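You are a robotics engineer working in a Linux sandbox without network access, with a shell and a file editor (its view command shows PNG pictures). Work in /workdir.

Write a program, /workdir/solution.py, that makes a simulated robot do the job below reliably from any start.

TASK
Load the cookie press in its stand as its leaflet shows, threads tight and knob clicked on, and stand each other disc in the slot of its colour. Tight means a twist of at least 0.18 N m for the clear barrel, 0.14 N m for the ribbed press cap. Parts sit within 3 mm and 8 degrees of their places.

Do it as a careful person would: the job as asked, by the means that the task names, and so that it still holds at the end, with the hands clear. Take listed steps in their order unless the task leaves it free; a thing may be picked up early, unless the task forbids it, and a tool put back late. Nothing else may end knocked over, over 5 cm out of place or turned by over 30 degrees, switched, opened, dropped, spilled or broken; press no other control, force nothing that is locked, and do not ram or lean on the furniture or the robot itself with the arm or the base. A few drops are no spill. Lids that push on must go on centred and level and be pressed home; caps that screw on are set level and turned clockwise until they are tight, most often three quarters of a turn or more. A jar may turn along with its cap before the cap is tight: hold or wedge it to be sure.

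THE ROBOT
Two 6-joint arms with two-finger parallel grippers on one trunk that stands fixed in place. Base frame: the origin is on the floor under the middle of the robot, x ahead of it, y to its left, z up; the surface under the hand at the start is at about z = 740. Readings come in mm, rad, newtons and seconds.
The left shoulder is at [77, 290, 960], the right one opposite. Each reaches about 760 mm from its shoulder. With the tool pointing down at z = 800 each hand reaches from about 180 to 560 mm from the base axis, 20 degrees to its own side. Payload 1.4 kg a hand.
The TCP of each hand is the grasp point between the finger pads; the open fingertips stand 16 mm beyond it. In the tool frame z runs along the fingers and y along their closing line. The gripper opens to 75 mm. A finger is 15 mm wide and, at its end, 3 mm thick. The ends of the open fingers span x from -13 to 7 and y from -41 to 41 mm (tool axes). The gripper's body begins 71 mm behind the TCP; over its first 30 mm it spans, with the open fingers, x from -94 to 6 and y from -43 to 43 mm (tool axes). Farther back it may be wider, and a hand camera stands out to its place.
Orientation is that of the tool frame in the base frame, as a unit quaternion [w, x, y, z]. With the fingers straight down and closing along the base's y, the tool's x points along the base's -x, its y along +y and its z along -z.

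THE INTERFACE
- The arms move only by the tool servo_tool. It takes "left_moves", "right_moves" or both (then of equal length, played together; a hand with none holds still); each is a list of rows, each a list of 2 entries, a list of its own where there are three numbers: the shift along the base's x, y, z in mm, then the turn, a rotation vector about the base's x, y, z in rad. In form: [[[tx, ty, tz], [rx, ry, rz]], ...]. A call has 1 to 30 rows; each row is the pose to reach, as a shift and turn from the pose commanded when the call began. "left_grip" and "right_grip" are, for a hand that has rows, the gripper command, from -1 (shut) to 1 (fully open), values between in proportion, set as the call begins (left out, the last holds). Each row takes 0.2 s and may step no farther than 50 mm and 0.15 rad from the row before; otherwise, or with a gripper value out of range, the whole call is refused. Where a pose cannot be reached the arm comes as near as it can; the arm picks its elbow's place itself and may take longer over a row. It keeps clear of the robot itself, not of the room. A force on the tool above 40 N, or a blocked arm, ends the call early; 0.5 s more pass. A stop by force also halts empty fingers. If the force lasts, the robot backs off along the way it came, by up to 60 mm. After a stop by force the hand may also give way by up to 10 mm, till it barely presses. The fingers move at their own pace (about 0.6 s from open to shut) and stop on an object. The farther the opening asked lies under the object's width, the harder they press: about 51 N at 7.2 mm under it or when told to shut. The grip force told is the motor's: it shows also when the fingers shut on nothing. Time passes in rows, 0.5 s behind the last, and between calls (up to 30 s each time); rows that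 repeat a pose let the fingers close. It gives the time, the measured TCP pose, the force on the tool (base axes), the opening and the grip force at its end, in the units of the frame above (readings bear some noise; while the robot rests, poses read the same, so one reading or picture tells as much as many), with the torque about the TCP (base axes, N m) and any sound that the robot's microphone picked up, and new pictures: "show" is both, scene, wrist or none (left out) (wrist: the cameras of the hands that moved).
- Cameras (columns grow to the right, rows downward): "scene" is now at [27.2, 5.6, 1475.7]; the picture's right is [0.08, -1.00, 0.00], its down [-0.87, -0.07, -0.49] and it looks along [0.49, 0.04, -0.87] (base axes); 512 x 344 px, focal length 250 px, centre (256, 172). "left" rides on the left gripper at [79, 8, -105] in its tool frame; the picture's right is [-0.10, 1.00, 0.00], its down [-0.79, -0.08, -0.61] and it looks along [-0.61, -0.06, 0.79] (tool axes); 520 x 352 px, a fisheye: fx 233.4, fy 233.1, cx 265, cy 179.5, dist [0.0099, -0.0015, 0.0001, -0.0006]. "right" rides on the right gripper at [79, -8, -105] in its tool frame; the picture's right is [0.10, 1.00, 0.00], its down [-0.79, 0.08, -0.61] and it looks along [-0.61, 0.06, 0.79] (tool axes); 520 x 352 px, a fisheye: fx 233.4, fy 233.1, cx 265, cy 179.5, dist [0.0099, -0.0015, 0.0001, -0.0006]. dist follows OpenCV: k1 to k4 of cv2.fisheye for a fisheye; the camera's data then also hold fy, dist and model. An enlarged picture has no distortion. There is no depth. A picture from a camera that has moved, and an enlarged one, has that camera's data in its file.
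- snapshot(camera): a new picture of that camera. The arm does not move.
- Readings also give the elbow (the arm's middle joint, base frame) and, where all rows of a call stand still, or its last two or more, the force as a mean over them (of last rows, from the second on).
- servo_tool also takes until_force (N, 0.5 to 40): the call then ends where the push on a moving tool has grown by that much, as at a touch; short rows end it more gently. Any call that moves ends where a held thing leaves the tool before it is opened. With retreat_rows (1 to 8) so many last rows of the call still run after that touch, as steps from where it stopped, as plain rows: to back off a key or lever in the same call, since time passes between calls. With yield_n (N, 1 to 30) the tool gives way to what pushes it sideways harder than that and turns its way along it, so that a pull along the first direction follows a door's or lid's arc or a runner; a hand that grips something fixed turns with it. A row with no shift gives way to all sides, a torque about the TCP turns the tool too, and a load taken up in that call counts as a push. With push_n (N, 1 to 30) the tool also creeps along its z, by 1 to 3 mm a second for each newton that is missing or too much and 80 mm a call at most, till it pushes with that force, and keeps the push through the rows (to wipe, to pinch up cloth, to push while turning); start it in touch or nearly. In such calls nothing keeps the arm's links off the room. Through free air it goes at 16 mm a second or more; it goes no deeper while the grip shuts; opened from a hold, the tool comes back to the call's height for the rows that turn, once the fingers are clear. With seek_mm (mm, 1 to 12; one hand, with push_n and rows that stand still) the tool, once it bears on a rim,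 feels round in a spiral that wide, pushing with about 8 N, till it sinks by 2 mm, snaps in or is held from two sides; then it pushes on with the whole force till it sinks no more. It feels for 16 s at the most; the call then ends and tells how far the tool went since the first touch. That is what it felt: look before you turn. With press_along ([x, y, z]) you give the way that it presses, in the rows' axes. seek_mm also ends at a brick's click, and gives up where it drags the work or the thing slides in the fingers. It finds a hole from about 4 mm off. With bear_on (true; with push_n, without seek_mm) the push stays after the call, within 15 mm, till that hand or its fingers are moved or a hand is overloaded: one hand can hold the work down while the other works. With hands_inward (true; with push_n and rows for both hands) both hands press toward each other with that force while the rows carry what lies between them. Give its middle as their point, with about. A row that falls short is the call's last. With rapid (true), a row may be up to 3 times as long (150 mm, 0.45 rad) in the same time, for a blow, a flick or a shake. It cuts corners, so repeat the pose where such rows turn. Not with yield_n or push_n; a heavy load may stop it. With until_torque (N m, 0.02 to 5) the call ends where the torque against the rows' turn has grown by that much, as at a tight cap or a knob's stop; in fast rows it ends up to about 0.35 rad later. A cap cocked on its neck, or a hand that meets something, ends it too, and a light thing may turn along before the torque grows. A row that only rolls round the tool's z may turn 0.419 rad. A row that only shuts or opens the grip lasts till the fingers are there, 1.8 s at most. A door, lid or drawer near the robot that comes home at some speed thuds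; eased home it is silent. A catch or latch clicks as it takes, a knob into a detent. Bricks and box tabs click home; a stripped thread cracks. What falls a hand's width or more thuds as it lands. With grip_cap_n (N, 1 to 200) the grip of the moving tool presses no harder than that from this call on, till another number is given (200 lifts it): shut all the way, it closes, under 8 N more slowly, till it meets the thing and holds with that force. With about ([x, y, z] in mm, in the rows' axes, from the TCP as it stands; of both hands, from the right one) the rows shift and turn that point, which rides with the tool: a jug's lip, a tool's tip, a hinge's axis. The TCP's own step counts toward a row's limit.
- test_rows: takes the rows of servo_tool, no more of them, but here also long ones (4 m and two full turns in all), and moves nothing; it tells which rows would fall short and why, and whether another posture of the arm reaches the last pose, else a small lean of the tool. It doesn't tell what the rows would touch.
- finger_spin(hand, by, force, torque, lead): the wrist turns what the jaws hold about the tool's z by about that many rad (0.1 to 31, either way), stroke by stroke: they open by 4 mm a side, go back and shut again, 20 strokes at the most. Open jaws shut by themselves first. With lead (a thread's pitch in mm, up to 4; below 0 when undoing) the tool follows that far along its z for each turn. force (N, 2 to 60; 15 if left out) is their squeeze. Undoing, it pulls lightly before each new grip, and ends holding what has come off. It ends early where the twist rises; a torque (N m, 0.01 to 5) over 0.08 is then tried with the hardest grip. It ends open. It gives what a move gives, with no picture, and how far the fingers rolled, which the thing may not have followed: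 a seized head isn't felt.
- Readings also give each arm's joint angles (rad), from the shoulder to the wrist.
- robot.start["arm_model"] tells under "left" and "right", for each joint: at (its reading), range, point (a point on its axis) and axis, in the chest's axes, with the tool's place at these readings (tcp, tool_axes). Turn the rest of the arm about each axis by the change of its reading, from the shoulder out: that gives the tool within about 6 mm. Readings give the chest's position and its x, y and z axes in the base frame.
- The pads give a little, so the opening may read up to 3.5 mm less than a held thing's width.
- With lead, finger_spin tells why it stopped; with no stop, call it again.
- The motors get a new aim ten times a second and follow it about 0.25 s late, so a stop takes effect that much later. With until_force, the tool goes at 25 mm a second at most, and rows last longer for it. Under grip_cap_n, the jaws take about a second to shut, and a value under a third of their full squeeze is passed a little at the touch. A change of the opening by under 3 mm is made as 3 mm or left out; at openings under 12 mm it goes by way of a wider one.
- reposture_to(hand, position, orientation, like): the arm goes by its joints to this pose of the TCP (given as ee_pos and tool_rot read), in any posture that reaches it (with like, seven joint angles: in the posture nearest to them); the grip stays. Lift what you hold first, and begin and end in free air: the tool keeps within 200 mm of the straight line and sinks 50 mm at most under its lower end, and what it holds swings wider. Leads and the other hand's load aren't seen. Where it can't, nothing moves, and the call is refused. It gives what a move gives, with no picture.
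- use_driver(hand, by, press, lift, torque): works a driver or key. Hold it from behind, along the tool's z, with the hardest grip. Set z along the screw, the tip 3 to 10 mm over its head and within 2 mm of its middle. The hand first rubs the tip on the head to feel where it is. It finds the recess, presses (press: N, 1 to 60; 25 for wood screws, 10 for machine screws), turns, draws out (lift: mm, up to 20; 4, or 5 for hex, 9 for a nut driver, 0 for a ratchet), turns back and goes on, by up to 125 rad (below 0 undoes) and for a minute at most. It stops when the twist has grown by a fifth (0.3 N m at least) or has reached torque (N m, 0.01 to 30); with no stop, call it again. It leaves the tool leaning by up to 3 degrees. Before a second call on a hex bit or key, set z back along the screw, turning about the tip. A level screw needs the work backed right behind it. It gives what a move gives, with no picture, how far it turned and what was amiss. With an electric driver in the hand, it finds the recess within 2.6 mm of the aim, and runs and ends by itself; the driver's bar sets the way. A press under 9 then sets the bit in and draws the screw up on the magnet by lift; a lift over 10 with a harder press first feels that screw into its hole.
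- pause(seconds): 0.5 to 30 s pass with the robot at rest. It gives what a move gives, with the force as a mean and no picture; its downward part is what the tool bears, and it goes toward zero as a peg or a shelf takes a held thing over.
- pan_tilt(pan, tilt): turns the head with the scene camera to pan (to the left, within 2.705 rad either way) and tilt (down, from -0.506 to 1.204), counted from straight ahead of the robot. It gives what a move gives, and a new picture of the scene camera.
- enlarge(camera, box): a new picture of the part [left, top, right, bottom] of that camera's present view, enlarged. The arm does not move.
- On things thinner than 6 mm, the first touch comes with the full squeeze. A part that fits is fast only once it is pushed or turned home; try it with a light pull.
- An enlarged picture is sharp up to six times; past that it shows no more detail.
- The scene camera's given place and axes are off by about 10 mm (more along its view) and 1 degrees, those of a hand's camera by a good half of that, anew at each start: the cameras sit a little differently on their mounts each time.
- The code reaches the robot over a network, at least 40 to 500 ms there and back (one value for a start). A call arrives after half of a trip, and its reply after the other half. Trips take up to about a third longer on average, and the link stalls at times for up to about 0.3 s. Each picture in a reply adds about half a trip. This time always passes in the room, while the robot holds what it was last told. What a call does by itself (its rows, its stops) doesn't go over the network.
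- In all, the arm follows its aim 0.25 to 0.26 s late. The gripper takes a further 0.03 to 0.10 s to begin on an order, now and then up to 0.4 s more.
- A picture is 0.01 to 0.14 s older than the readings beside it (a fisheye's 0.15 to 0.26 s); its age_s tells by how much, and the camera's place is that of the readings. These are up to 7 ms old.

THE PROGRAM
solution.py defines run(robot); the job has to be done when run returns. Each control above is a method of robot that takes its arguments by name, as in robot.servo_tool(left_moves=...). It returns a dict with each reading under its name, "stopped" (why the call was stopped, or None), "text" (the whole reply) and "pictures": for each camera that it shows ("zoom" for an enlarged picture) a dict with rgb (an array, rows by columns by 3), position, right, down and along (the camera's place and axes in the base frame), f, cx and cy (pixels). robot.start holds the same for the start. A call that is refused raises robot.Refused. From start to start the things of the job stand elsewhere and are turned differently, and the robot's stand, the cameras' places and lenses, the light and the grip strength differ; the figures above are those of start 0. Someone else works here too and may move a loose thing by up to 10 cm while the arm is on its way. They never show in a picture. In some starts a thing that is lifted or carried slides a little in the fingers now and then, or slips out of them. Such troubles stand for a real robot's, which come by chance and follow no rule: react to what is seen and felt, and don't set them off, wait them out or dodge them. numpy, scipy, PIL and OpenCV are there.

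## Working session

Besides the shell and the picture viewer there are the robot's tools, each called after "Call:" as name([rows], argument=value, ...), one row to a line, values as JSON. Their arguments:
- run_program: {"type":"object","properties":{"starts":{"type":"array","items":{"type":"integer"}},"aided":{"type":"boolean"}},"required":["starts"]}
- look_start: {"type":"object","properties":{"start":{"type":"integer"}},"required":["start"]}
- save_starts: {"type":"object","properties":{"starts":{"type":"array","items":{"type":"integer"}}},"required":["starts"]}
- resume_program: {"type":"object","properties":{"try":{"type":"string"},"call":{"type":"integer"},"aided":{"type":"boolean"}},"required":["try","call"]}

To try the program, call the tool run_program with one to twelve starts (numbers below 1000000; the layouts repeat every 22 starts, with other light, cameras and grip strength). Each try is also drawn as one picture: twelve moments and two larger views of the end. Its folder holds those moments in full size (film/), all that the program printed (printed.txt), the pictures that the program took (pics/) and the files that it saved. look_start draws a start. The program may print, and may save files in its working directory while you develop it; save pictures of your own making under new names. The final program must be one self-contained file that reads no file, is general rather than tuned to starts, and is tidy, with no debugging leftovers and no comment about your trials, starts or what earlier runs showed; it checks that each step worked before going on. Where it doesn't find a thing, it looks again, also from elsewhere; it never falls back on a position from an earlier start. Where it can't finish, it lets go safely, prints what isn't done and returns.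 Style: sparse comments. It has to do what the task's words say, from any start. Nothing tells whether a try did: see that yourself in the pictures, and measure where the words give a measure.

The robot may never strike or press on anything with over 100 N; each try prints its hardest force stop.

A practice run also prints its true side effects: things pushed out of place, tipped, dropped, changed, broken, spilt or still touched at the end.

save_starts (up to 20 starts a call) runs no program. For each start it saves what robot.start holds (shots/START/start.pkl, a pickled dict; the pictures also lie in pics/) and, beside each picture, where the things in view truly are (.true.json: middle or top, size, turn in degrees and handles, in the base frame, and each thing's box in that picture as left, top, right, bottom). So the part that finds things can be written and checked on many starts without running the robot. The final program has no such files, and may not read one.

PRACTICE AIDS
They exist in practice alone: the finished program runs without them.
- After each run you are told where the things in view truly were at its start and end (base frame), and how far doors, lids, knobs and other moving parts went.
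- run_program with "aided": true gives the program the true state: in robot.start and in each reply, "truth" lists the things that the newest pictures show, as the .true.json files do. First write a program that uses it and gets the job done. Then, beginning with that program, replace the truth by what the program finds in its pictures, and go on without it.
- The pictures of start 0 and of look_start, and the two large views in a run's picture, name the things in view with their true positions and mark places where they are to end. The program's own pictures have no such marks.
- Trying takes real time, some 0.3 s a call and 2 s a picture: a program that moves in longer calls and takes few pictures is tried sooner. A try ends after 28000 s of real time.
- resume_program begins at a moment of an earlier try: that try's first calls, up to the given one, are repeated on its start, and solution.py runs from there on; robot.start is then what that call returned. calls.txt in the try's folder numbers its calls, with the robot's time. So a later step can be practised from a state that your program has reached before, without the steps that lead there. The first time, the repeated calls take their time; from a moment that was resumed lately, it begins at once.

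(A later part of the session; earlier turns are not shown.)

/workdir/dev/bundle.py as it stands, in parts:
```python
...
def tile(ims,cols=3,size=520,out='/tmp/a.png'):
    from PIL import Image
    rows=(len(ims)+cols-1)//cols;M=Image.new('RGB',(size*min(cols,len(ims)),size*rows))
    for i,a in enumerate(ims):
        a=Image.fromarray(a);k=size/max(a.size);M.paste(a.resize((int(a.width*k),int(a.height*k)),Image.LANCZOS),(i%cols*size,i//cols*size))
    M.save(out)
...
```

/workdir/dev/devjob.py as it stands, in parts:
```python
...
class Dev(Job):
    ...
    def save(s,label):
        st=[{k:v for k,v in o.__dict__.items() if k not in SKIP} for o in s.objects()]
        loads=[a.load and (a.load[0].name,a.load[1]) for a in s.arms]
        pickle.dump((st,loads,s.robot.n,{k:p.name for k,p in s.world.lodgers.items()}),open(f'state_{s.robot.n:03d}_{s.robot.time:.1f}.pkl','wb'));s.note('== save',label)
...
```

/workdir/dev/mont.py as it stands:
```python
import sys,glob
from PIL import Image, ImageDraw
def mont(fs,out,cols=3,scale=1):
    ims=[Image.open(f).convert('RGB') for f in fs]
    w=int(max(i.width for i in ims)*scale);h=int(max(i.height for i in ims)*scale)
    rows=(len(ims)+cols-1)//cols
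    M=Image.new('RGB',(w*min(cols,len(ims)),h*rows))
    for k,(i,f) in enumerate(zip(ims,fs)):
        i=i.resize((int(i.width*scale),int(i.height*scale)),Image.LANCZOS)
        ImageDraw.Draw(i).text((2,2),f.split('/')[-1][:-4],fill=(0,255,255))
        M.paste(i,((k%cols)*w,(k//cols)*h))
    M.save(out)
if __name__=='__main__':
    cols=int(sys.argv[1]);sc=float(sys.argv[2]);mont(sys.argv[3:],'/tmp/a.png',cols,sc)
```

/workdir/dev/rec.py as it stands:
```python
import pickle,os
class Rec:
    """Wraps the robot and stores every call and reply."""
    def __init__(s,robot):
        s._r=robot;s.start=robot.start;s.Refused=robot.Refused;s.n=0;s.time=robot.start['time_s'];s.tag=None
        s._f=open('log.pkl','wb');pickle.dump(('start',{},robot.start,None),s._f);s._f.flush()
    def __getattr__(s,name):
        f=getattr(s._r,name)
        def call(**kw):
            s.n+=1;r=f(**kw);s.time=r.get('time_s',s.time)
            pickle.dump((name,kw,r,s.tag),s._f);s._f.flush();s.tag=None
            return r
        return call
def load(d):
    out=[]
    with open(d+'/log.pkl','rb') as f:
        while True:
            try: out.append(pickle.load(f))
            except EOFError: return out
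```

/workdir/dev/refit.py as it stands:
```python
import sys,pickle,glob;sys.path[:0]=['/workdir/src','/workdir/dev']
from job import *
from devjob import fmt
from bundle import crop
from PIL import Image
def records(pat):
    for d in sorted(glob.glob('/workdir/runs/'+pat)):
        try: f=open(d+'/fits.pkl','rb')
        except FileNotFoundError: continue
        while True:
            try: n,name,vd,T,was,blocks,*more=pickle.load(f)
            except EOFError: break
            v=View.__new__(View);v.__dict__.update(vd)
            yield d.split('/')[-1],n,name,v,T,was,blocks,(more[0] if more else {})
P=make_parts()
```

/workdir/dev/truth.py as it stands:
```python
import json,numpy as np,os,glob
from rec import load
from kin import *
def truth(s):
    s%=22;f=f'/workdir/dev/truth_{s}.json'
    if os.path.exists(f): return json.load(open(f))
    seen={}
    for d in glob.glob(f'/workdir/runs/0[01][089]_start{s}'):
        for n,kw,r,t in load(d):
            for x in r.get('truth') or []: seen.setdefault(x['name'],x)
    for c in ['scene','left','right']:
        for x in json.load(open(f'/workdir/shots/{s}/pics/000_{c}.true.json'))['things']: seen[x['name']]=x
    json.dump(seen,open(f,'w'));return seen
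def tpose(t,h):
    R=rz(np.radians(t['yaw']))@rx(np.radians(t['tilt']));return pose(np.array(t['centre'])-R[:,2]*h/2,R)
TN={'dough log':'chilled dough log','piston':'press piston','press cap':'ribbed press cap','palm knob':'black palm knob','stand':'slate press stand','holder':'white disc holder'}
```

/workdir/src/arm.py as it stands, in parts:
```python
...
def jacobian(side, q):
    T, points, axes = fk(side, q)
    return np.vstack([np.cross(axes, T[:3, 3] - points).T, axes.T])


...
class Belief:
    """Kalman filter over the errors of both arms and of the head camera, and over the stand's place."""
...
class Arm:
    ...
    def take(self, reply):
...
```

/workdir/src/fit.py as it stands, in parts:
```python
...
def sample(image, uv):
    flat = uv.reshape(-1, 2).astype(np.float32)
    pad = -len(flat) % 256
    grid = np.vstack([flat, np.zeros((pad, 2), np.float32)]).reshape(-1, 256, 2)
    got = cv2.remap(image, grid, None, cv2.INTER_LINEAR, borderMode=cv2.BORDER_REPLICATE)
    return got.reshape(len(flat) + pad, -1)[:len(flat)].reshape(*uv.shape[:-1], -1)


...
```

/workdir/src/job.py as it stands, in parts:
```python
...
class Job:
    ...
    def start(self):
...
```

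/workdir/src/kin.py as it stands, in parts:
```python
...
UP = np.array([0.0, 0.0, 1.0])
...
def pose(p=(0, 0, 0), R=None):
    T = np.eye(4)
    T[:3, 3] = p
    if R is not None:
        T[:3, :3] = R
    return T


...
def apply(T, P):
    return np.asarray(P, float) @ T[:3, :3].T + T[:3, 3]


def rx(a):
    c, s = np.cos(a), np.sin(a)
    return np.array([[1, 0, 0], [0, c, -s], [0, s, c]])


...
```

```bash
cd /workdir; p(){ awk -v a=$2 -v b=$3 '$1>=a&&$1<=b' runs/022_start$1/notes.txt | cut -c1-150; echo; }; p 6 285 320; p 9 373 400; p 12 18 45;  p 20 44 79; p 0 160 180
```

```text
285   502 stand sup 0.65/98 [0.6 0.3 1.2|0.1 -0.1 -0.0]
285   502 seated star disc sup 0.86/43 [-0.0 0.3 -0.5|-0.1 0.0 -0.0]
285   502 == save heart disc
285   502 plan heart disc right faces 0 0.81 0.02 None None
285   502 TROUBLE no free way for the arm
290   512 survey {'heart disc': [583.0, -145.0, 769.0], 'fish disc': [589.0, -217.0, 769.0], 'shell disc': [592.0, -253.0, 769.0]}
290   512 == save heart disc
290   512 plan heart disc right faces 0 0.02 0.02 None None
292   519 holder sup 0.41/94 [-2.0 -8.7 -0.0|0.0 -0.0 0.4]
295   524 at grasp [0.3 -0.0 0.6|-0.1 -0.1 0.1]
296   526 gripped 2.50 18.40 [0.7 -0.5 1.0|-0.2 -0.2 -0.0]
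299   530 stand sup 0.68/68 [-1.3 -3.6 -0.7|-0.2 0.2 -0.1]
301   532 stand sup 0.62/60 [0.5 -0.5 -0.3|0.0 -0.0 0.1]
304   536 poised 0.34 [0.7 -0.2 2.6|0.2 -0.7 -0.4]
305   537 dipped [-2.2 -1.0 -5.7|0.0 0.5 -0.4] [-0.5, 0.9, 1.5]
306   539 down [0.7 0.8 2.2|0.2 -0.2 0.2] [-0.9, -0.6, 3.0] []
307   540 pressed 3 [0.6 -0.1 1.8|0.2 -0.1 0.1] [1.7, 1.4, 6.7] []
311   544 stand sup 0.69/66 [-0.9 -0.5 0.2|-0.1 0.1 -0.0]
311   544 seated heart disc sup 0.25/13 [0.2 0.1 1.5|1.3 -0.1 0.1]
311   544 == save fish disc
311   544 plan fish disc right faces 0 0.00 0.01 None None
313   548 holder sup 0.22/35 [0.6 -3.3 -0.0|-0.0 0.0 0.6]
313   548 TROUBLE the holder is not where it was
318   555 survey {'fish disc': [591.0, -225.0, 769.0], 'shell disc': [587.0, -189.0, 769.0]}
318   555 == save fish disc
318   555 plan fish disc right faces 0 0.00 0.01 None None
320   562 holder sup 0.50/69 [-2.8 -0.3 0.0|0.0 -0.0 -0.0]

373   642 stand sup 0.67/72 [0.7 1.3 0.3|0.0 -0.0 0.2]
373   642 seated fish disc sup 0.81/43 [-0.6 -0.0 -0.7|-0.1 0.1 -0.0]
373   642 == save shell disc
373   642 plan shell disc left faces 0 3.50 0.04 None None
375   646 holder sup 0.56/72 [-4.1 -0.3 0.6|0.0 -0.0 0.3]
381   655 at grasp [0.6 0.6 2.1|-0.2 -0.3 -0.1]
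382   657 gripped 0.00 24.40 [-1.6 1.5 -2.6|0.1 0.1 -0.1]
385   661 stand sup 0.72/61 [0.3 1.5 0.1|0.0 0.0 0.1]
387   664 stand sup 0.70/44 [-0.3 0.0 -0.2|0.0 0.0 -0.0]
392   670 poised 0.35 [0.6 -0.0 2.0|0.1 -0.0 -0.2]
393   671 dipped [-3.6 1.8 -11.9|0.6 1.6 -0.1] [-3.2, 0.6, 0.6]
394   672 down [-0.4 -0.2 1.8|0.2 0.6 -0.1] [7.8, -2.1, -0.8] []
395   674 pressed 3 [-2.1 1.4 -0.7|0.3 0.7 0.1] [3.8, -1.5, -0.3] []
399   678 stand sup 0.71/54 [0.3 -0.0 0.5|-0.1 -0.1 0.0]
399   678 seated shell disc sup 0.30/16 [0.3 0.6 -0.6|-0.2 0.2 0.3]
400   682 DONE

 18    36 stand sup 0.93/269 [-0.6 -1.3 0.3|-0.2 0.2 -0.2]
 18    36 == save nozzle ring
 18    36 plan nozzle ring left above 24 0.40 0.49 None None
 21    50 nozzle ring sup 0.97/134 [2.2 3.1 -0.7|0.1 -0.1 -0.2]
 24    54 at grasp [-0.0 -1.1 -0.1|0.2 0.2 -0.2]
 25    56 gripped 56.00 21.80 [-0.2 -0.4 -0.4|0.1 0.3 -0.2]
 28    61 held nozzle ring sup 0.59/73 [-0.8 0.5 -0.4|-0.4 -0.3 0.1]
 28    61 stand sup 0.99/72 [1.8 -1.2 0.8|-0.1 0.1 0.1]
 30    63 held nozzle ring sup 0.59/73 [-0.2 0.3 0.2|0.2 0.2 0.1]
 30    63 stand sup 0.35/22 [-0.2 0.2 -0.1|0.0 0.0 0.0]
 30    63 stand sup 0.93/54 [1.9 0.8 0.2|-0.1 0.0 0.3]
 35    70 poised 0.38 [1.4 -1.5 7.0|-0.3 -0.4 -0.1]
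 36    72 dipped [0.0 0.0 -0.7|0.3 0.0 -0.3] [-3.7, 4.3, 3.8]
 39    75 held nozzle ring sup 0.65/81 [-0.2 0.3 0.2|0.1 0.1 0.1]
 39    75 stand sup 1.00/65 [-0.7 -0.8 0.4|-0.1 0.1 -0.2]
 40    76 poised 0.37 [1.1 -1.7 7.4|-0.5 -0.4 0.4]
 41    78 dipped [-0.3 0.0 -0.6|0.0 0.1 0.5] [-1.2, 2.8, 4.5]
 44    81 held nozzle ring sup 0.65/81 [-0.1 0.2 0.1|0.1 0.0 0.1]
 44    81 stand sup 1.00/66 [-0.9 -0.8 0.2|-0.1 0.1 -0.1]
 44    81 poised 0.34 [3.0 -2.0 8.1|-0.6 -0.7 0.2]
 45    84 dipped [1.2 1.2 -0.9|0.2 -0.2 0.2] [-3.0, 4.7, 4.1]

 44    67 stand sup 0.95/41 [-0.2 0.9 0.1|0.0 0.0 0.1]
 44    67 seated nozzle ring sup 0.95/112 [0.6 -0.1 -0.8|-0.2 0.3 -0.2]
 44    67 == save tree disc
 44    67 plan tree disc left above 40 1.06 2.18 None None
 47    76 tree disc sup 0.91/70 [-0.0 2.3 -0.9|0.3 0.2 -0.3]
 51    80 tree disc sup 0.97/71 [-0.1 1.3 0.2|0.1 -0.1 -0.0]
 55    85 at grasp [-0.5 -0.6 0.1|0.3 -0.0 -0.2]
 56    87 gripped 46.60 12.90 [1.1 0.1 0.8|0.3 -0.4 -0.1]
 59    92 held tree disc sup 0.94/59 [0.0 0.1 0.1|0.1 0.0 0.0]
 59    92 stand sup 0.83/151 [-1.5 -1.9 1.0|-0.2 0.0 -0.1]
 61    94 held tree disc sup 0.89/56 [0.0 0.0 0.1|0.2 0.1 0.0]
 61    94 stand sup 0.78/113 [-0.4 -0.1 0.0|-0.0 0.0 -0.0]
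 67   101 poised 0.11 [0.3 -0.3 1.2|-0.2 -0.1 -0.0]
 68   102 dipped [0.1 -0.5 -0.1|-0.2 -0.0 -0.1] [-7.5, 7.2, 2.3]
 69   102 held tree disc sup 0.89/56 [-0.1 0.1 0.0|0.1 0.1 -0.0]
 69   102 stand sup 0.83/104 [0.3 0.8 -0.4|0.0 0.1 0.2]
 74   108 trimmed 0.28 [0.2 -0.2 0.3|0.1 -0.0 -0.2] [-0.1, 0.4, 1.6]
 77   110 stand sup 0.72/128 [1.7 0.5 1.2|-0.1 -0.1 0.1]
 77   110 seated tree disc sup 0.59/45 [-0.1 0.1 12.9|1.9 1.5 0.0]
 77   110 == save clear barrel
 77   110 plan clear barrel left side 62 2.37 0.49 None [320.0, -120.0, 740.0]
 79   116 clear barrel sup 0.28/46 [-1.7 3.1 -0.1|0.1 0.0 -0.9]
 79   116 TROUBLE the clear barrel is not where it was

161   281 held clear barrel sup 0.66/116 [-0.0 0.0 -0.1|-0.0 0.1 0.0]
161   281 stand sup 0.72/114 [-0.1 0.7 0.1|0.0 -0.0 0.0]
167   289 poised 0.61 [0.5 -0.7 2.3|0.4 -0.3 -0.2]
168   291 dipped [0.2 -0.4 -7.3|-0.1 0.4 -0.2] [-3.9, -1.8, 1.5]
169   292 down [1.1 0.9 0.3|0.1 -0.3 -0.2] [5.8, 2.5, 0.0] []
170   294 pressed 3 [0.4 0.3 -0.2|0.1 -0.2 -0.0] [4.4, 2.5, 2.9] []
170   294 strokes 100 -100
171   300 stroke [-1.8 -1.3 -0.5|-0.6 -0.3 -99.5] None [-7.0, -3.0, 11.0] [-4.9, -4.2, 2.4] []
176   319 stroke [-3.2 -0.6 -1.0|-0.7 0.1 -99.3] None [3.0, -4.0, 14.0] [-7.1, -6.9, 2.5] []
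```

```bash
cd /workdir; R=runs/022_start; python3 dev/mont.py 4 0.8 $(ls ${R}12/fits/039_*) $(ls ${R}20/fits/077_*seated* ${R}20/fits/079_* ${R}6/fits/292_* ${R}6/fits/313_* ${R}9/fits/375_* ${R}0/fits/020_*); python3 -c "
from PIL import Image;print(Image.open('/tmp/a.png').size)"
```

```text
(1664, 832)
```

View /tmp/a.png

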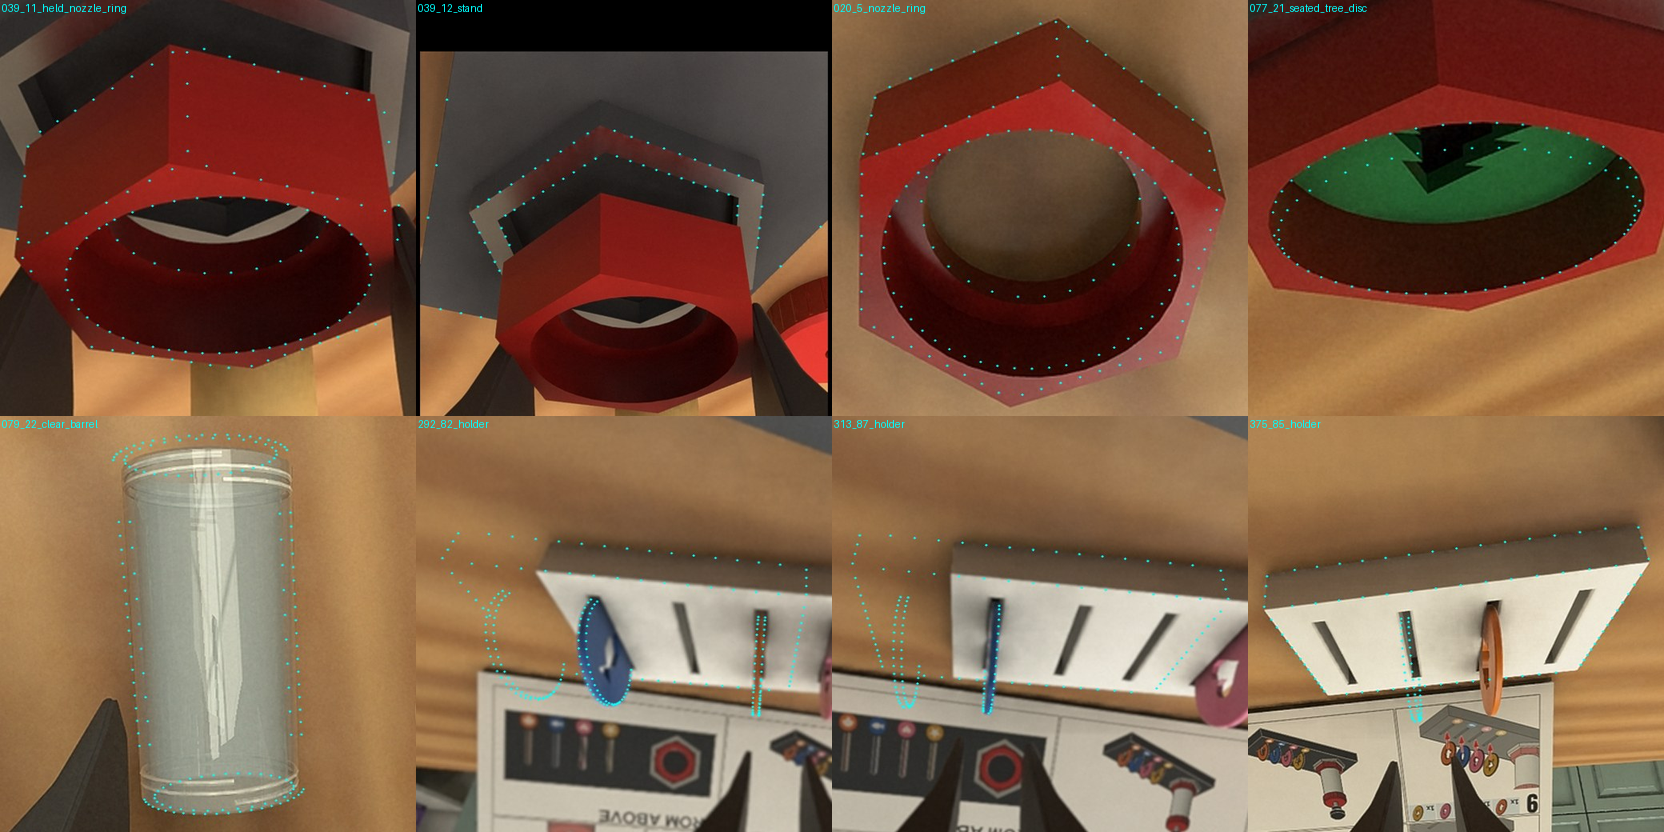

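```bash
cd /workdir; for s in 0 3 6 9; do echo start $s; grep -E "stroke |twist" runs/022_start$s/notes.txt | sed -E 's/\[[^|]* (\S+)\|[^]]* (\S+)\]/z\1 a\2/; s/the torque against.*\. \[/T [/' | awk '{if($3=="stroke"){t="";for(i=6;i<=NF;i++) if($i~/^\[/){t=$(i+2);break}; printf "%s %s %s%s| ",$4,$5,($6=="None"?"":"STOP"),t} else printf "tw %s %s| ",$4,$5}'; echo; done; grep -m2 "stroke .*torque" runs/022_start3/notes.txt
```

```text
start 0
z-0.5 a-99.5 11.0]| z-1.0 a-99.3 14.0]| z-1.8 a-99.4 9.0]| z-1.0 a-99.5 15.0]| z-5.1 a-99.6 7.0]| z-5.8 a-99.4 4.0]| z-6.0 a-99.5 7.0]| z-7.7 a-99.4 6.0]| z-7.9 a-99.5 8.0]| z-8.6 a-99.6 8.0]| z-9.0 a-99.4 12.0]| z-11.4 a-99.3 14.0]| z-11.0 a-99.6 5.0]| z-12.0 a-99.5 13.0]| z-11.6 a-99.5 4.0]| z-11.0 a-99.5 14.0]| z-1.6 a-99.1 8.0]| z-2.0 a-99.0 12.0]| z-2.8 a-99.4 8.0]| z-3.1 a-99.3 14.0]| z-2.7 a-99.3 10.0]| z-5.0 a-99.6 7.0]| z-9.5 a-99.3 7.0]| z-7.4 a-99.5 14.0]| z-7.2 a-99.3 8.0]| z-9.4 a-99.5 11.0]| z-9.9 a-99.4 16.0]| z-11.1 a-99.5 9.0]| z-12.2 a-99.4 6.0]| z-13.3 a-99.2 10.0]| z-13.6 a-99.6 9.0]| z-13.8 a-99.4 7.0]| 
start 3
z4.3 a-99.4 11.0]| z3.2 a-99.8 7.0]| z2.9 a-99.5 12.0]| z2.2 a-99.8 7.0]| z3.3 a66.4 STOP5.0]| tw 0.05 0.10| tw 0.08 0.22| tw 0.10 0.33| z3.8 a-99.5 9.0]| z2.3 a-99.6 10.0]| z-0.2 a-99.6 12.0]| z-3.9 a-99.6 17.0]| z-2.9 a76.2 STOP0.0]| tw 0.05 0.11| tw 0.08 0.36| 
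start 6
z3.2 a-99.7 12.0]| z-3.5 a-99.5 8.0]| z-5.8 a-99.7 14.0]| z-7.1 a-99.1 11.0]| z-6.3 a68.5 STOP5.0]| tw 0.05 -0.05| tw 0.08 0.02| tw 0.10 0.16| tw 0.13 0.31| z4.2 a-99.6 4.0]| z2.9 a-99.4 14.0]| z2.8 a-99.5 11.0]| z1.7 a-99.3 16.0]| z2.5 a76.8 STOP3.0]| tw 0.05 0.15| tw 0.08 0.20| tw 0.10 0.18| tw 0.13 0.10| tw 0.15 0.10| tw 0.18 0.15| tw 0.20 0.30| 
start 9
z4.4 a-99.3 9.0]| z1.6 a-99.5 4.0]| z-2.3 a-99.2 8.0]| z-5.3 a-99.4 6.0]| z-5.9 a64.6 STOP2.0]| tw 0.05 -0.04| tw 0.08 0.09| tw 0.10 0.28| z4.3 a-99.9 11.0]| z5.2 a-99.6 11.0]| z2.4 a-99.3 9.0]| z1.5 a-99.5 14.0]| z1.6 a77.9 STOP8.0]| tw 0.05 0.21| tw 0.08 0.38| 
166   307 stroke [0.8 0.9 3.3|-0.2 -0.2 66.4] stopped in row 7 (left hand): the torque grew by the amount asked; the commanded pose is now the measured one [2.0, -3.0, 5.0] [-1.4, 0.9, -1.1] []
251   488 stroke [0.6 0.5 -2.9|-0.5 -0.5 76.2] stopped in row 5 (left hand): the torque grew by the amount asked; the commanded pose is now the measured one [1.0, 0.0, 0.0] [-0.6, -0.2, -0.5] []
```

```bash
cd /workdir; . dev/env; cat > /tmp/p.py <<'E'
import sys;sys.path[:0]=['/workdir/src']
from rec import load
import numpy as np
def show(d,side,lo,hi):
    for i,(n,kw,r,t) in enumerate(load('runs/'+d)):
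        if lo<=i<=hi and side+'_width' in r: print(i,n[:5],len(kw.get(side+'_moves',[])),{k[:9]:round(v,2) for k,v in kw.items() if 'moves' not in k and n[0]=='s'},r['time_s'],r[side+'_width'],r[side+'_grasp_force'],r[side+'_wrist_torque'],r[side+'_joint angles'][-1],(r['stopped'] or '')[:30],[l[:90] for l in r['text'].split('\n') if not l.startswith(('left','right','time','chest','head pan','stopped'))])
show('022_start0','right',186,202);print();show('022_start9','right',135,146)
E
python3 /tmp/p.py
```

```text
186 servo 1 {'until_tor': 0.25} 357.1 47.2 24.8 [-0.05, 0.04, 0.15] 1.845  []
187 servo 2 {'grip_cap_': 200, 'right_gri': 0.63} 358.3 61.1 0.0 [-0.05, 0.04, -0.01] 1.843  []
188 servo 27 {} 364.5 61.1 0.1 [0.0, -0.05, -0.08] -1.651  []
189 servo 1 {'grip_cap_': 25, 'right_gri': -1.0} 366.2 46.5 23.8 [-0.03, -0.04, -0.02] -1.653  []
190 servo 30 {'until_tor': 0.25} 376.2 46.5 23.6 [0.01, -0.07, 0.08] 1.733  []
191 servo 1 {'until_tor': 0.25} 377.3 46.5 24.2 [-0.04, -0.16, 0.07] 1.848  []
192 servo 2 {'grip_cap_': 200, 'right_gri': 0.63} 378.5 60.4 0.0 [0.01, -0.03, 0.05] 1.85  []
193 servo 26 {} 384.6 60.4 0.0 [-0.01, 0.06, -0.07] -1.651  []
194 servo 1 {'grip_cap_': 25, 'right_gri': -1.0} 386.2 46.9 23.6 [-0.04, -0.02, -0.06] -1.66  []
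195 servo 30 {'until_tor': 0.25} 396.2 46.9 23.7 [0.1, -0.02, 0.11] 1.728  []
196 servo 1 {'until_tor': 0.25} 397.2 46.9 23.4 [0.05, -0.04, 0.04] 1.843  []
197 servo 2 {'grip_cap_': 200, 'right_gri': 0.63} 398.5 60.7 0.1 [0.01, 0.03, 0.01] 1.845  []
198 servo 26 {} 404.5 60.7 0.1 [-0.01, 0.02, -0.06] -1.648  []
199 servo 1 {'grip_cap_': 25, 'right_gri': -1.0} 406.1 47.2 23.9 [0.01, -0.02, -0.05] -1.655  []
200 servo 30 {'until_tor': 0.25} 417.8 47.2 24.2 [0.08, -0.16, 0.07] 1.728  []
201 servo 1 {'until_tor': 0.25} 418.8 47.2 24.5 [0.03, -0.03, 0.07] 1.847  []
202 servo 2 {'grip_cap_': 200, 'right_gri': 0.63} 420.0 61.1 0.0 [-0.02, 0.01, 0.03] 1.847  []

135 servo 1 {'grip_cap_': 25, 'right_gri': -1.0} 239.4 47.6 22.2 [0.0, -0.01, -0.04] -1.62  []
136 servo 30 {'until_tor': 0.25} 247.3 47.3 21.2 [0.18, -0.09, 0.1] 1.686  []
137 servo 1 {'until_tor': 0.25} 248.5 47.3 21.7 [0.08, -0.15, 0.06] 1.801  []
138 servo 2 {'grip_cap_': 200, 'right_gri': 0.63} 249.6 61.2 0.2 [0.0, 0.01, 0.03] 1.799  []
139 servo 26 {} 255.5 61.2 0.1 [0.04, -0.05, -0.09] -1.609  []
140 servo 1 {'grip_cap_': 25, 'right_gri': -1.0} 257.2 46.1 21.5 [0.0, -0.05, -0.03] -1.618  []
141 servo 30 {'until_tor': 0.25} 259.4 46.1 20.9 [-0.01, 0.12, 0.02] -0.995 stopped in row 8 (right hand): []
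142 repos 0 {} 260.3 46.1 21.1 [0.06, 0.0, 0.01] -0.997  []
143 servo 3 {} 261.6 46.1 21.8 [-0.01, 0.02, 0.08] -0.956  []
144 servo 3 {} 262.9 46.1 21.1 [0.01, 0.01, 0.22] -0.948  []
145 servo 3 {} 264.2 46.1 21.2 [0.05, 0.08, 0.41] -0.944  []
146 servo 1 {} 265.1 46.1 20.8 [0.01, -0.09, 0.03] -0.949  []
```

```bash
cd /workdir; cp solution.py dev/sol_main.py; ls runs/022_start0 | grep state | tr '\n' ' '; sed -n 199,201p runs/022_start0/calls.txt | cut -c1-100; cat > solution.py <<'E'
import sys;sys.path[:0]=['/workdir/src','/workdir/dev']
import numpy as np
def run(robot):
    def step(a,n=2,**kw):
        r=robot.servo_tool(right_moves=[[[0,0,0],(-a*np.array(z)).tolist()]]*n,**kw)
        return r
    from scipy.spatial.transform import Rotation as R
    z=[0,0,1]
    w,*x=robot.start['right_tool_rot'];M=R.from_quat([*x,w]).as_matrix();print(M[:,2].round(2))
    for cap in (25,200):
        r=step(0,2,right_grip=-1,grip_cap_n=cap);o=[r['right_grasp_force'],r['right_width']]
        for k in range(9):
            r=step(.03);o.append((r['right_wrist_torque'][2],r['right_joint angles'][-1]))
            if r['right_wrist_torque'][2]>.7: break
        print(o)
        for k in range(2):
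            r=robot.pause(seconds=1);print(r['right_wrist_torque'][2],r['right_joint angles'][-1],end='; ')
        r=step(0,2,right_grip=.6,grip_cap_n=200)
E
```

```text
state_018_36.9.pkl state_053_88.9.pkl state_071_119.2.pkl state_093_160.5.pkl state_115_194.6.pkl state_133_224.7.pkl state_149_257.9.pkl state_253_612.0.pkl state_276_649.1.pkl state_296_681.0.pkl state_397_1022.2.pkl state_424_1065.4.pkl state_438_1090.0.pkl state_441_1096.2.pkl 199 406.1 s servo_tool
200 417.8 s servo_tool
201 418.8 s servo_tool
```

Call:
resume_program(try="022_start0", call=199, aided=true)

```text
start 0: the program ran to its end; ended at 442 s after 26 calls; force stops 0; side effects: none; picture: runs/023_start0/film.png
truly, at the start (base frame, mm): slate press stand middle [440.0, -141.0, 755.0], turned -94.0 degrees; nozzle ring middle [344.0, 68.0, 750.0], turned 84.0 degrees; tree disc middle [421.0, 259.0, 759.0], turned -122.0 degrees; chilled dough log middle [583.0, -228.0, 765.0], turned 139.0 degrees; press piston middle [328.0, -226.0, 779.0], turned -128.0 degrees; star disc middle [569.0, -21.0, 769.0], turned 16.0 degrees; heart disc middle [549.0, 49.0, 769.0], turned 16.0 degrees; fish disc middle [578.0, -55.0, 769.0], turned 16.0 degrees; shell disc middle [559.0, 14.0, 769.0], turned 16.0 degrees; clear barrel middle [548.0, 232.0, 764.0], turned 40.0 degrees; ribbed press cap middle [307.0, -130.0, 748.0], turned 177.0 degrees; black palm knob middle [541.0, -138.0, 754.0], turned 88.0 degrees; disc rest middle [421.0, 259.0, 749.0], turned 58.0 degrees; dough coaster middle [375.0, -335.0, 742.0], turned 90.0 degrees; purple lead middle [365.0, 420.0, 742.0]; white disc holder middle [564.0, -3.0, 749.0], turned -74.0 degrees
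truly, at the end (base frame, mm): slate press stand middle [440.0, -141.0, 755.0], turned -94.0 degrees; nozzle ring middle [445.0, -56.0, 772.0], turned 84.0 degrees; tree disc middle [445.0, -56.0, 770.0], turned -83.0 degrees; chilled dough log middle [583.0, -228.0, 765.0], turned 139.0 degrees; press piston middle [328.0, -226.0, 779.0], turned -128.0 degrees; star disc middle [431.0, -251.0, 772.0], turned 176.0 degrees; heart disc middle [549.0, 49.0, 769.0], turned 15.0 degrees; fish disc middle [438.0, -181.0, 772.0], turned 176.0 degrees; shell disc middle [436.0, -216.0, 772.0], turned 176.0 degrees; clear barrel middle [445.0, -55.0, 819.0], turned -22.0 degrees; ribbed press cap middle [307.0, -130.0, 748.0], turned 177.0 degrees; black palm knob middle [541.0, -138.0, 754.0], turned 88.0 degrees; white disc holder middle [564.0, -3.0, 749.0], turned -74.0 degrees; dough coaster middle [375.0, -335.0, 742.0], turned 90.0 degrees; cookie press leaflet middle [759.0, 54.0, 873.0], turned -85.0 degrees; disc rest middle [421.0, 259.0, 749.0], turned 58.0 degrees
[-0.14  0.22 -0.97]
[24.0, 47.2, (0.01, -1.635), (0.05, -1.609), (0.1, -1.576), (0.09, -1.541), (0.05, -1.513), (0.05, -1.48), (0.09, -1.447), (0.04, -1.422), (0.07, -1.393)]
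0.07 -1.393; 0.07 -1.391; [51.1, 46.9, (0.08, -1.356), (0.06, -1.33), (0.04, -1.293), (0.15, -1.265), (0.08, -1.236), (0.1, -1.203), (0.08, -1.171), (0.09, -1.141), (0.08, -1.114)]
0.06 -1.115; 0.12 -1.115;
```

```bash
cd /workdir; . dev/env; cp dev/sol_main.py solution.py; cat > /tmp/p.py <<'E'
import sys;sys.path[:0]=['/workdir/src']
from rec import load
for d in ('022_start0','022_start3','022_start6','022_start9','021_start15'):
    o=[]
    for i,(n,kw,r,t) in enumerate(load('runs/'+d)):
        for x in r.get('truth') or []:
            if x['name']=='clear barrel':
                k=(x['tilt'],x['centre'][2],x['yaw'])
                if not o or abs(o[-1][1][0]-k[0])>30: o.append((i,k))
                last=x
    print(d,o)
print(last)
E
python3 /tmp/p.py; R=runs/022_start; ls ${R}0/fits | grep -E "barrel" | tr '\n' ' '; ls ${R}0/pics | sed -n 1,200p | tr '\n' ' ' | cut -c1-300; ls pics | head -20
```

```text
022_start0 [(0, (90, 764.0, 40.0)), (143, (177, 813.0, 44.0))]
022_start3 [(0, (90, 764.0, 176.0)), (119, (0, 811.0, 75.0))]
022_start6 [(0, (90, 764.0, 169.0)), (97, (1, 813.0, 64.0))]
022_start9 [(0, (90, 764.0, 54.0)), (94, (1, 805.0, 122.0))]
021_start15 [(0, (0, 819.0, 47.0))]
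{'name': 'clear barrel', 'centre': [405.0, 100.0, 819.0], 'size': [48.0, 48.0, 95.0], 'yaw': 48.0, 'tilt': 0, 'foot_top_z': [772.0, 867.0]}
136_42_clear_barrel.jpg 144_43_held_clear_barrel.jpg 152_44_clear_barrel.jpg 159_45_held_clear_barrel.jpg 161_47_held_clear_barrel.jpg 253_50_seated_clear_barrel.jpg 000_left.json 000_left.png 000_right.json 000_right.png 000_scene.json 000_scene.png 001_zoom.json 001_zoom.png 004_zoom.json 004_zoom.png 008_scene.json 008_scene.png 009_zoom.json 009_zoom.png 010_zoom.json 010_zoom.png 013_left.json 013_left.png 015_left.json 015_left.png 019_right.json 019_right
```

```bash
cd /workdir; . dev/env; cat > /tmp/p.py <<'E'
from refit import *
from truth import *
from bundle import tile
ims=[]
for d,n,name,v,T,was,blocks,m in records('022_*'):
    if name=='clear barrel' and abs(T[2,2])<.5 and not(d.endswith('20') and n>80):
        t=truth(int(d.split('start')[1]))['clear barrel'];ax=tpose(t,95)[:3,2]
        if T[:3,2]@ax<0: T=T@pose(95*UP,rx(np.pi))
        c=apply(T,47.5*UP);a=T[:3,2];b=np.cross(a,c-v.T[:3,3]);b/=np.linalg.norm(b)
        u,w=np.meshgrid(np.arange(-32,32,.17),np.arange(60,-60,-.17))
        ims.append(sample(v.rgb,v.px(c+u[...,None]*b+w[...,None]*a)));print(d,n,ax.round(2),v.f/np.linalg.norm(c-v.T[:3,3]))
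Image.fromarray(np.hstack(ims)).save('/tmp/a.png')
E
python3 /tmp/p.py
```

```text
022_start0 136 [ 0.64 -0.77  0.  ] 3.1711446749865355
022_start20 79 [-0.98  0.17  0.  ] 2.7747888850961715
022_start3 111 [ 0.07  1.    0.  ] 2.9391780081935823
022_start6 89 [ 0.19  0.98  0.  ] 2.978830762831103
022_start9 86 [ 0.81 -0.59  0.  ] 2.9117999481922734
```

View /tmp/a.png

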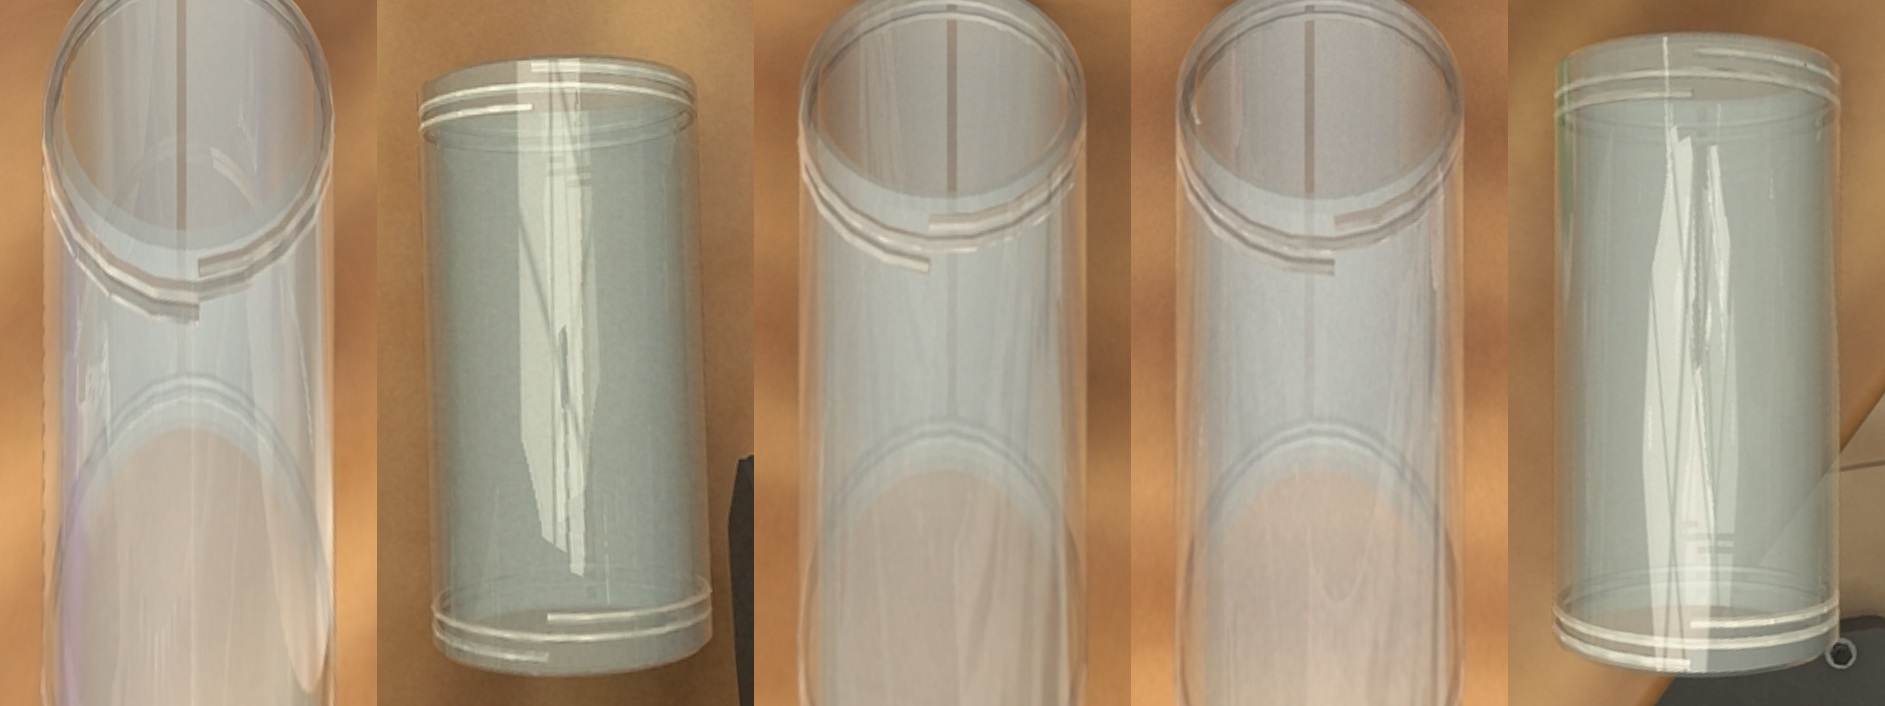

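```bash
cd /workdir; . dev/env; cat > /tmp/p.py <<'E'
from refit import *
from truth import *
for d,n,name,v,T,was,blocks,m in records('022_*'):
    if name=='clear barrel' and abs(T[2,2])<.5 and not(d.endswith('20') and n>80):
        t=truth(int(d.split('start')[1]))['clear barrel'];c=apply(T,47.5*UP)
        print(d,t['yaw'],np.degrees(np.arctan2(T[1,2],T[0,2])).round(),(v.T[:3,3]-c).round(),t['size'])
print([truth(s)['clear barrel']['yaw'] for s in range(22)])
E
python3 /tmp/p.py; ls runs/001_start0/pics runs/002*/pics | head -30 | tr '\n' ' '; ls pics /tmp/*.png | tr '\n' ' '
```

```text
022_start0 40.0 41.0 [-124.  -98.  106.] [48.0, 48.0, 95.0]
022_start20 -100.0 81.0 [-29.   8. 191.] [48.0, 48.0, 95.0]
022_start3 176.0 -5.0 [-149.    3.  128.] [48.0, 48.0, 95.0]
022_start6 169.0 168.0 [-141.   40.  125.] [48.0, 48.0, 95.0]
022_start9 54.0 53.0 [ -3.   3. 184.] [48.0, 48.0, 95.0]
[40.0, -120.0, 61.0, 176.0, -77.0, -106.0, 169.0, 86.0, -156.0, 54.0, 160.0, -4.0, 169.0, -16.0, 119.0, 174.0, 121.0, -11.0, 15.0, 88.0, -100.0, -108.0]
runs/002_start1/pics: 000_left.json 000_left.png 000_right.json 000_right.png 000_scene.json 000_scene.png /tmp/a.png /tmp/f11.png /tmp/f13.png /tmp/f16.png /tmp/f18.png /tmp/f31.png /tmp/f33.png /tmp/f43.png /tmp/f56.png /tmp/f58.png /tmp/f66.png /tmp/k218.png /tmp/k229.png /tmp/m0.png /tmp/m1.png  pics: ls: cannot access 'runs/001_start0/pics': No such file or directory
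```

```bash
cd /workdir; . dev/env; cat > /tmp/p.py <<'E'
from refit import *
from rec import load
from truth import *
for i,(n,kw,r,t) in enumerate(load('runs/022_start12')[:100]):
    for x in r.get('truth') or []:
        if x['name']=='nozzle ring' and i>19: print(i,x['centre'],x['yaw'],x['tilt'],end=' | ')
print()
for d,n,name,v,T,was,blocks,m in records('022_start12'):
    if 'ring' in name and n<50: print(n,np.degrees(np.arctan2(T[1,0],T[0,0])).round(1)%60,T[:3,3].round(1),end=' | ')
print([ (i,r['left_width']) for i,(n,kw,r,t) in enumerate(load('runs/022_start12')[:100]) if 'left_width' in r and i>24][::6])
E
python3 /tmp/p.py;  R=runs/022_start; python3 dev/mont.py 4 0.8 ${R}12/fits/021_* ${R}12/fits/028_*held* ${R}6/fits/030_*held* ${R}0/fits/030_*held*
```

```text
20 [536.0, 163.0, 750.0] -5.0 0 | 21 [536.0, 163.0, 750.0] -5.0 0 | 22 [536.0, 163.0, 750.0] -5.0 0 | 23 [536.0, 163.0, 750.0] -5.0 0 | 24 [536.0, 163.0, 750.0] -5.0 0 | 25 [534.0, 161.0, 751.0] -5.0 0 | 26 [533.0, 161.0, 788.0] -5.0 0 | 27 [349.0, -122.0, 807.0] -18.0 0 | 28 [349.0, -122.0, 807.0] -18.0 0 | 29 [351.0, -126.0, 788.0] -18.0 0 | 30 [351.0, -126.0, 788.0] -18.0 0 | 31 [356.0, -129.0, 789.0] -18.0 1 | 32 [355.0, -124.0, 788.0] -18.0 0 | 33 [357.0, -126.0, 789.0] -18.0 1 | 34 [356.0, -125.0, 788.0] -18.0 0 | 35 [356.0, -125.0, 788.0] -18.0 0 | 36 [355.0, -123.0, 780.0] -18.0 1 | 37 [354.0, -123.0, 805.0] -18.0 0 | 38 [356.0, -126.0, 789.0] -18.0 1 | 39 [356.0, -126.0, 789.0] -18.0 1 | 40 [356.0, -125.0, 788.0] -18.0 1 | 41 [354.0, -123.0, 780.0] -18.0 0 | 42 [355.0, -123.0, 804.0] -18.0 1 | 43 [357.0, -127.0, 789.0] -18.0 1 | 44 [357.0, -126.0, 789.0] -18.0 1 | 45 [354.0, -123.0, 780.0] -18.0 0 | 46 [353.0, -123.0, 804.0] -18.0 1 | 47 [354.0, -125.0, 785.0] -18.0 0 | 48 [354.0, -125.0,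 785.0] -18.0 0 | 49 [353.0, -124.0, 780.0] -18.0 0 | 50 [353.0, -123.0, 802.0] -18.0 1 | 51 [355.0, -127.0, 789.0] -19.0 1 | 52 [355.0, -127.0, 789.0] -19.0 1 | 53 [355.0, -127.0, 787.0] -19.0 1 | 54 [353.0, -126.0, 785.0] -19.0 0 | 55 [353.0, -127.0, 785.0] -19.0 1 | 56 [353.0, -127.0, 785.0] -19.0 1 | 57 [352.0, -126.0, 780.0] -19.0 0 | 58 [351.0, -125.0, 804.0] -19.0 1 | 59 [353.0, -127.0, 788.0] -19.0 0 | 60 [353.0, -127.0, 788.0] -19.0 0 | 61 [355.0, -126.0, 788.0] -19.0 0 | 62 [354.0, -122.0, 781.0] -19.0 0 | 63 [354.0, -123.0, 805.0] -19.0 0 | 64 [356.0, -125.0, 788.0] -19.0 1 | 65 [356.0, -125.0, 788.0] -19.0 1 | 66 [353.0, -123.0, 786.0] -19.0 0 | 67 [354.0, -125.0, 785.0] -19.0 1 | 68 [353.0, -123.0, 784.0] -19.0 0 | 69 [351.0, -123.0, 780.0] -19.0 0 | 70 [352.0, -125.0, 804.0] -19.0 0 | 71 [354.0, -128.0, 789.0] -19.0 1 | 72 [354.0, -128.0, 789.0] -19.0 1 | 73 [352.0, -125.0, 786.0] -19.0 0 | 74 [353.0, -126.0, 785.0] -19.0 1 | 75 [354.0, -127.0, 780.0] -19.0 0 | 76 [353.0, -124.0, 804.0] -19.0 0 | 77 [355.0, -126.0, 788.0] -19.0 1 | 78 [355.0, -126.0, 788.0] -19.0 1 | 79 [356.0, -127.0, 788.0] -19.0 1 | 80 [356.0, -127.0, 788.0] -19.0 1 | 81 [356.0, -127.0, 780.0] -19.0 1 | 82 [354.0, -124.0, 802.0] -19.0 0 | 83 [356.0, -126.0, 789.0] -19.0 1 | 84 [356.0, -126.0, 789.0] -19.0 1 | 85 [356.0, -127.0, 787.0] -19.0 1 | 86 [356.0, -125.0, 780.0] -19.0 1 | 87 [354.0, -123.0, 804.0] -19.0 0 | 88 [354.0, -121.0, 828.0] -19.0 0 | 89 [118.0, 470.0, 1005.0] 106.0 21 | 90 [118.0, 470.0, 1005.0] 106.0 21 | 91 [118.0, 470.0, 1005.0] 106.0 21 | 92 [118.0, 470.0, 1005.0] 106.0 21 | 93 [356.0, -125.0, 805.0] -17.0 1 | 94 [356.0, -125.0, 805.0] -17.0 1 | 95 [357.0, -127.0, 790.0] -17.0 1 | 96 [357.0, -127.0, 790.0] -17.0 1 | 97 [355.0, -128.0, 788.0] -17.0 1 | 98 [354.0, -126.0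, 788.0] -17.0 0 | 99 [355.0, -128.0, 788.0] -17.0 1 | 
21 54.8 [ 548.2  160.6  739.1] | 28 36.8 [ 359.  -128.2  797.3] | 30 37.2 [ 362.2 -129.7  777.5] | 39 37.5 [ 365.4 -130.8  779.1] | 44 37.099999999999994 [ 365.6 -131.5  778.6] | 48 37.0 [ 363.5 -129.5  775.3] | [(25, 56.0), (33, 56.0), (40, 56.0), (47, 56.0), (55, 56.0), (62, 56.0), (69, 56.0), (76, 56.0), (83, 56.0), (90, 56.0)]
```

View /tmp/a.png

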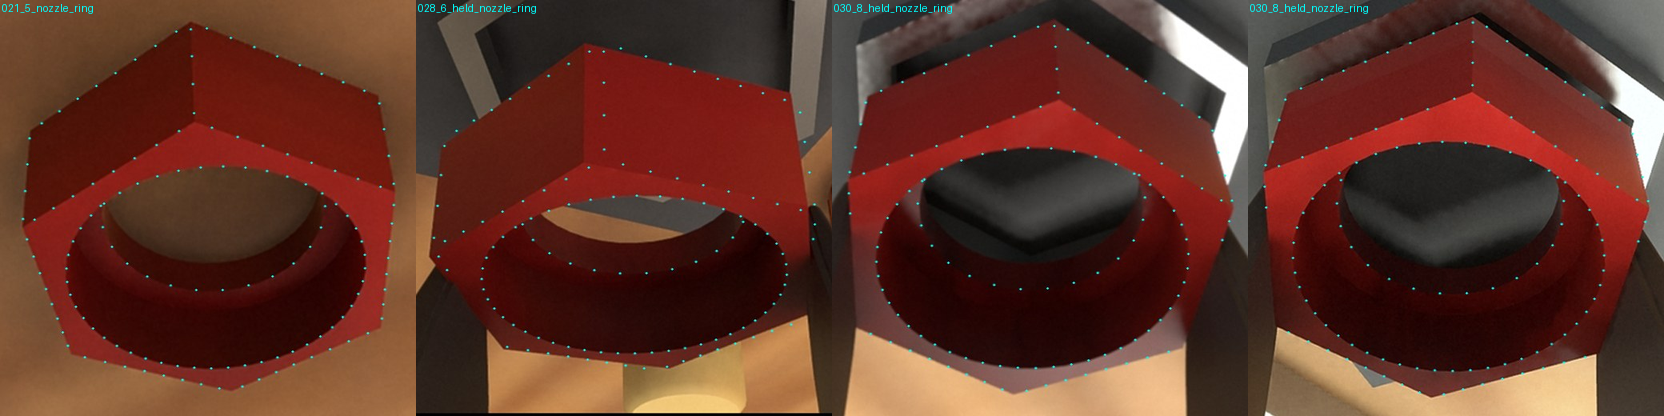

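```bash
cd /workdir; . dev/env; cat > dev/backlash.py <<'E'
import sys;sys.path[:0]=['/workdir/src','/workdir/dev']
from job import *
from rec import load
np.set_printoptions(precision=1,suppress=True,linewidth=200,sign=' ')
def series(d,side,name,lo,hi):
    L=load('runs/'+d)
    class R: start=L[0][2]
    a=Arm(R,side,Belief());out=[]
    for i,(n,kw,r,t) in enumerate(L):
        if side+'_width' not in r: continue
        a.take(r)
        tr=[x for x in r.get('truth') or [] if x['name']==name]
        if lo<=i<=hi and tr: out.append((i,a.q.copy(),np.array(tr[0]['centre']),np.array(r[side+'_force']),np.array(r[side+'_wrist_torque'])))
    return out
if __name__=='__main__':
    side='left'
    S=series('022_start12',side,'nozzle ring',27,244)
    S=[s for s in S if s[2][2]<830]
    q=np.array([s[1] for s in S]);P=np.array([s[2] for s in S]);free=P[:,2]>782
    F=np.array([apply(fk(side,x)[0],[0,0,5]) for x in q]);E=P-F;J=np.array([jacobian(side,x) for x in q])
    tau=np.array([j.T@np.r_[s[3]*1e-3,s[4]] for j,s in zip(J,S)])
    print('raw',E[free].std(0))
    def play(w):
        o=np.zeros_like(q);g=q[0].copy()
        for i,x in enumerate(q): g=np.clip(g,x-w,x+w);o[i]=g-x
        return o
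    def fit(cols,label):
        A=np.concatenate([np.tile(np.eye(3),(len(q),1,1))]+[c[:,:,None] for c in cols],2)[free].reshape(-1,3+len(cols));b=E[free].ravel()
        x=np.linalg.lstsq(A,b,rcond=None)[0];print(label,x[3:].round(2).tolist(),(b-A@x).reshape(-1,3).std(0).round(2).tolist())
    for w in (.0005,.001,.002,.003,.005,.008):
        o=play(w);fit([J[:,:3,j]*o[:,j:j+1] for j in range(5)],w)
    fit([J[:,:3,j]*tau[:,j:j+1]/1000 for j in range(5)],'tau mrad/Nm')
    print(tau[free].std(0).round(2).tolist())
E
python3 dev/backlash.py
```

```text
raw [ 1.3  1.2  1.3]
0.0005 [3.35, 1.54, 0.56, 0.2, 1.09] [1.11, 1.14, 1.3]
0.001 [2.11, 0.78, 0.24, 0.04, 0.49] [1.05, 1.09, 1.3]
0.002 [1.37, 0.35, 0.15, 0.01, 0.56] [0.9, 1.05, 1.31]
0.003 [1.0, 0.21, 0.12, 0.02, 0.29] [0.81, 1.12, 1.31]
0.005 [0.6, 0.12, 0.09, 0.02, 0.25] [0.9, 1.25, 1.32]
0.008 [0.48, 0.07, 0.05, -0.01, 0.28] [0.94, 1.32, 1.32]
tau mrad/Nm [2.97, 1.29, -1.11, 1.14, 16.27] [1.18, 1.15, 1.3]
[0.28, 0.95, 1.2, 0.81, 0.1, 0.04]
```

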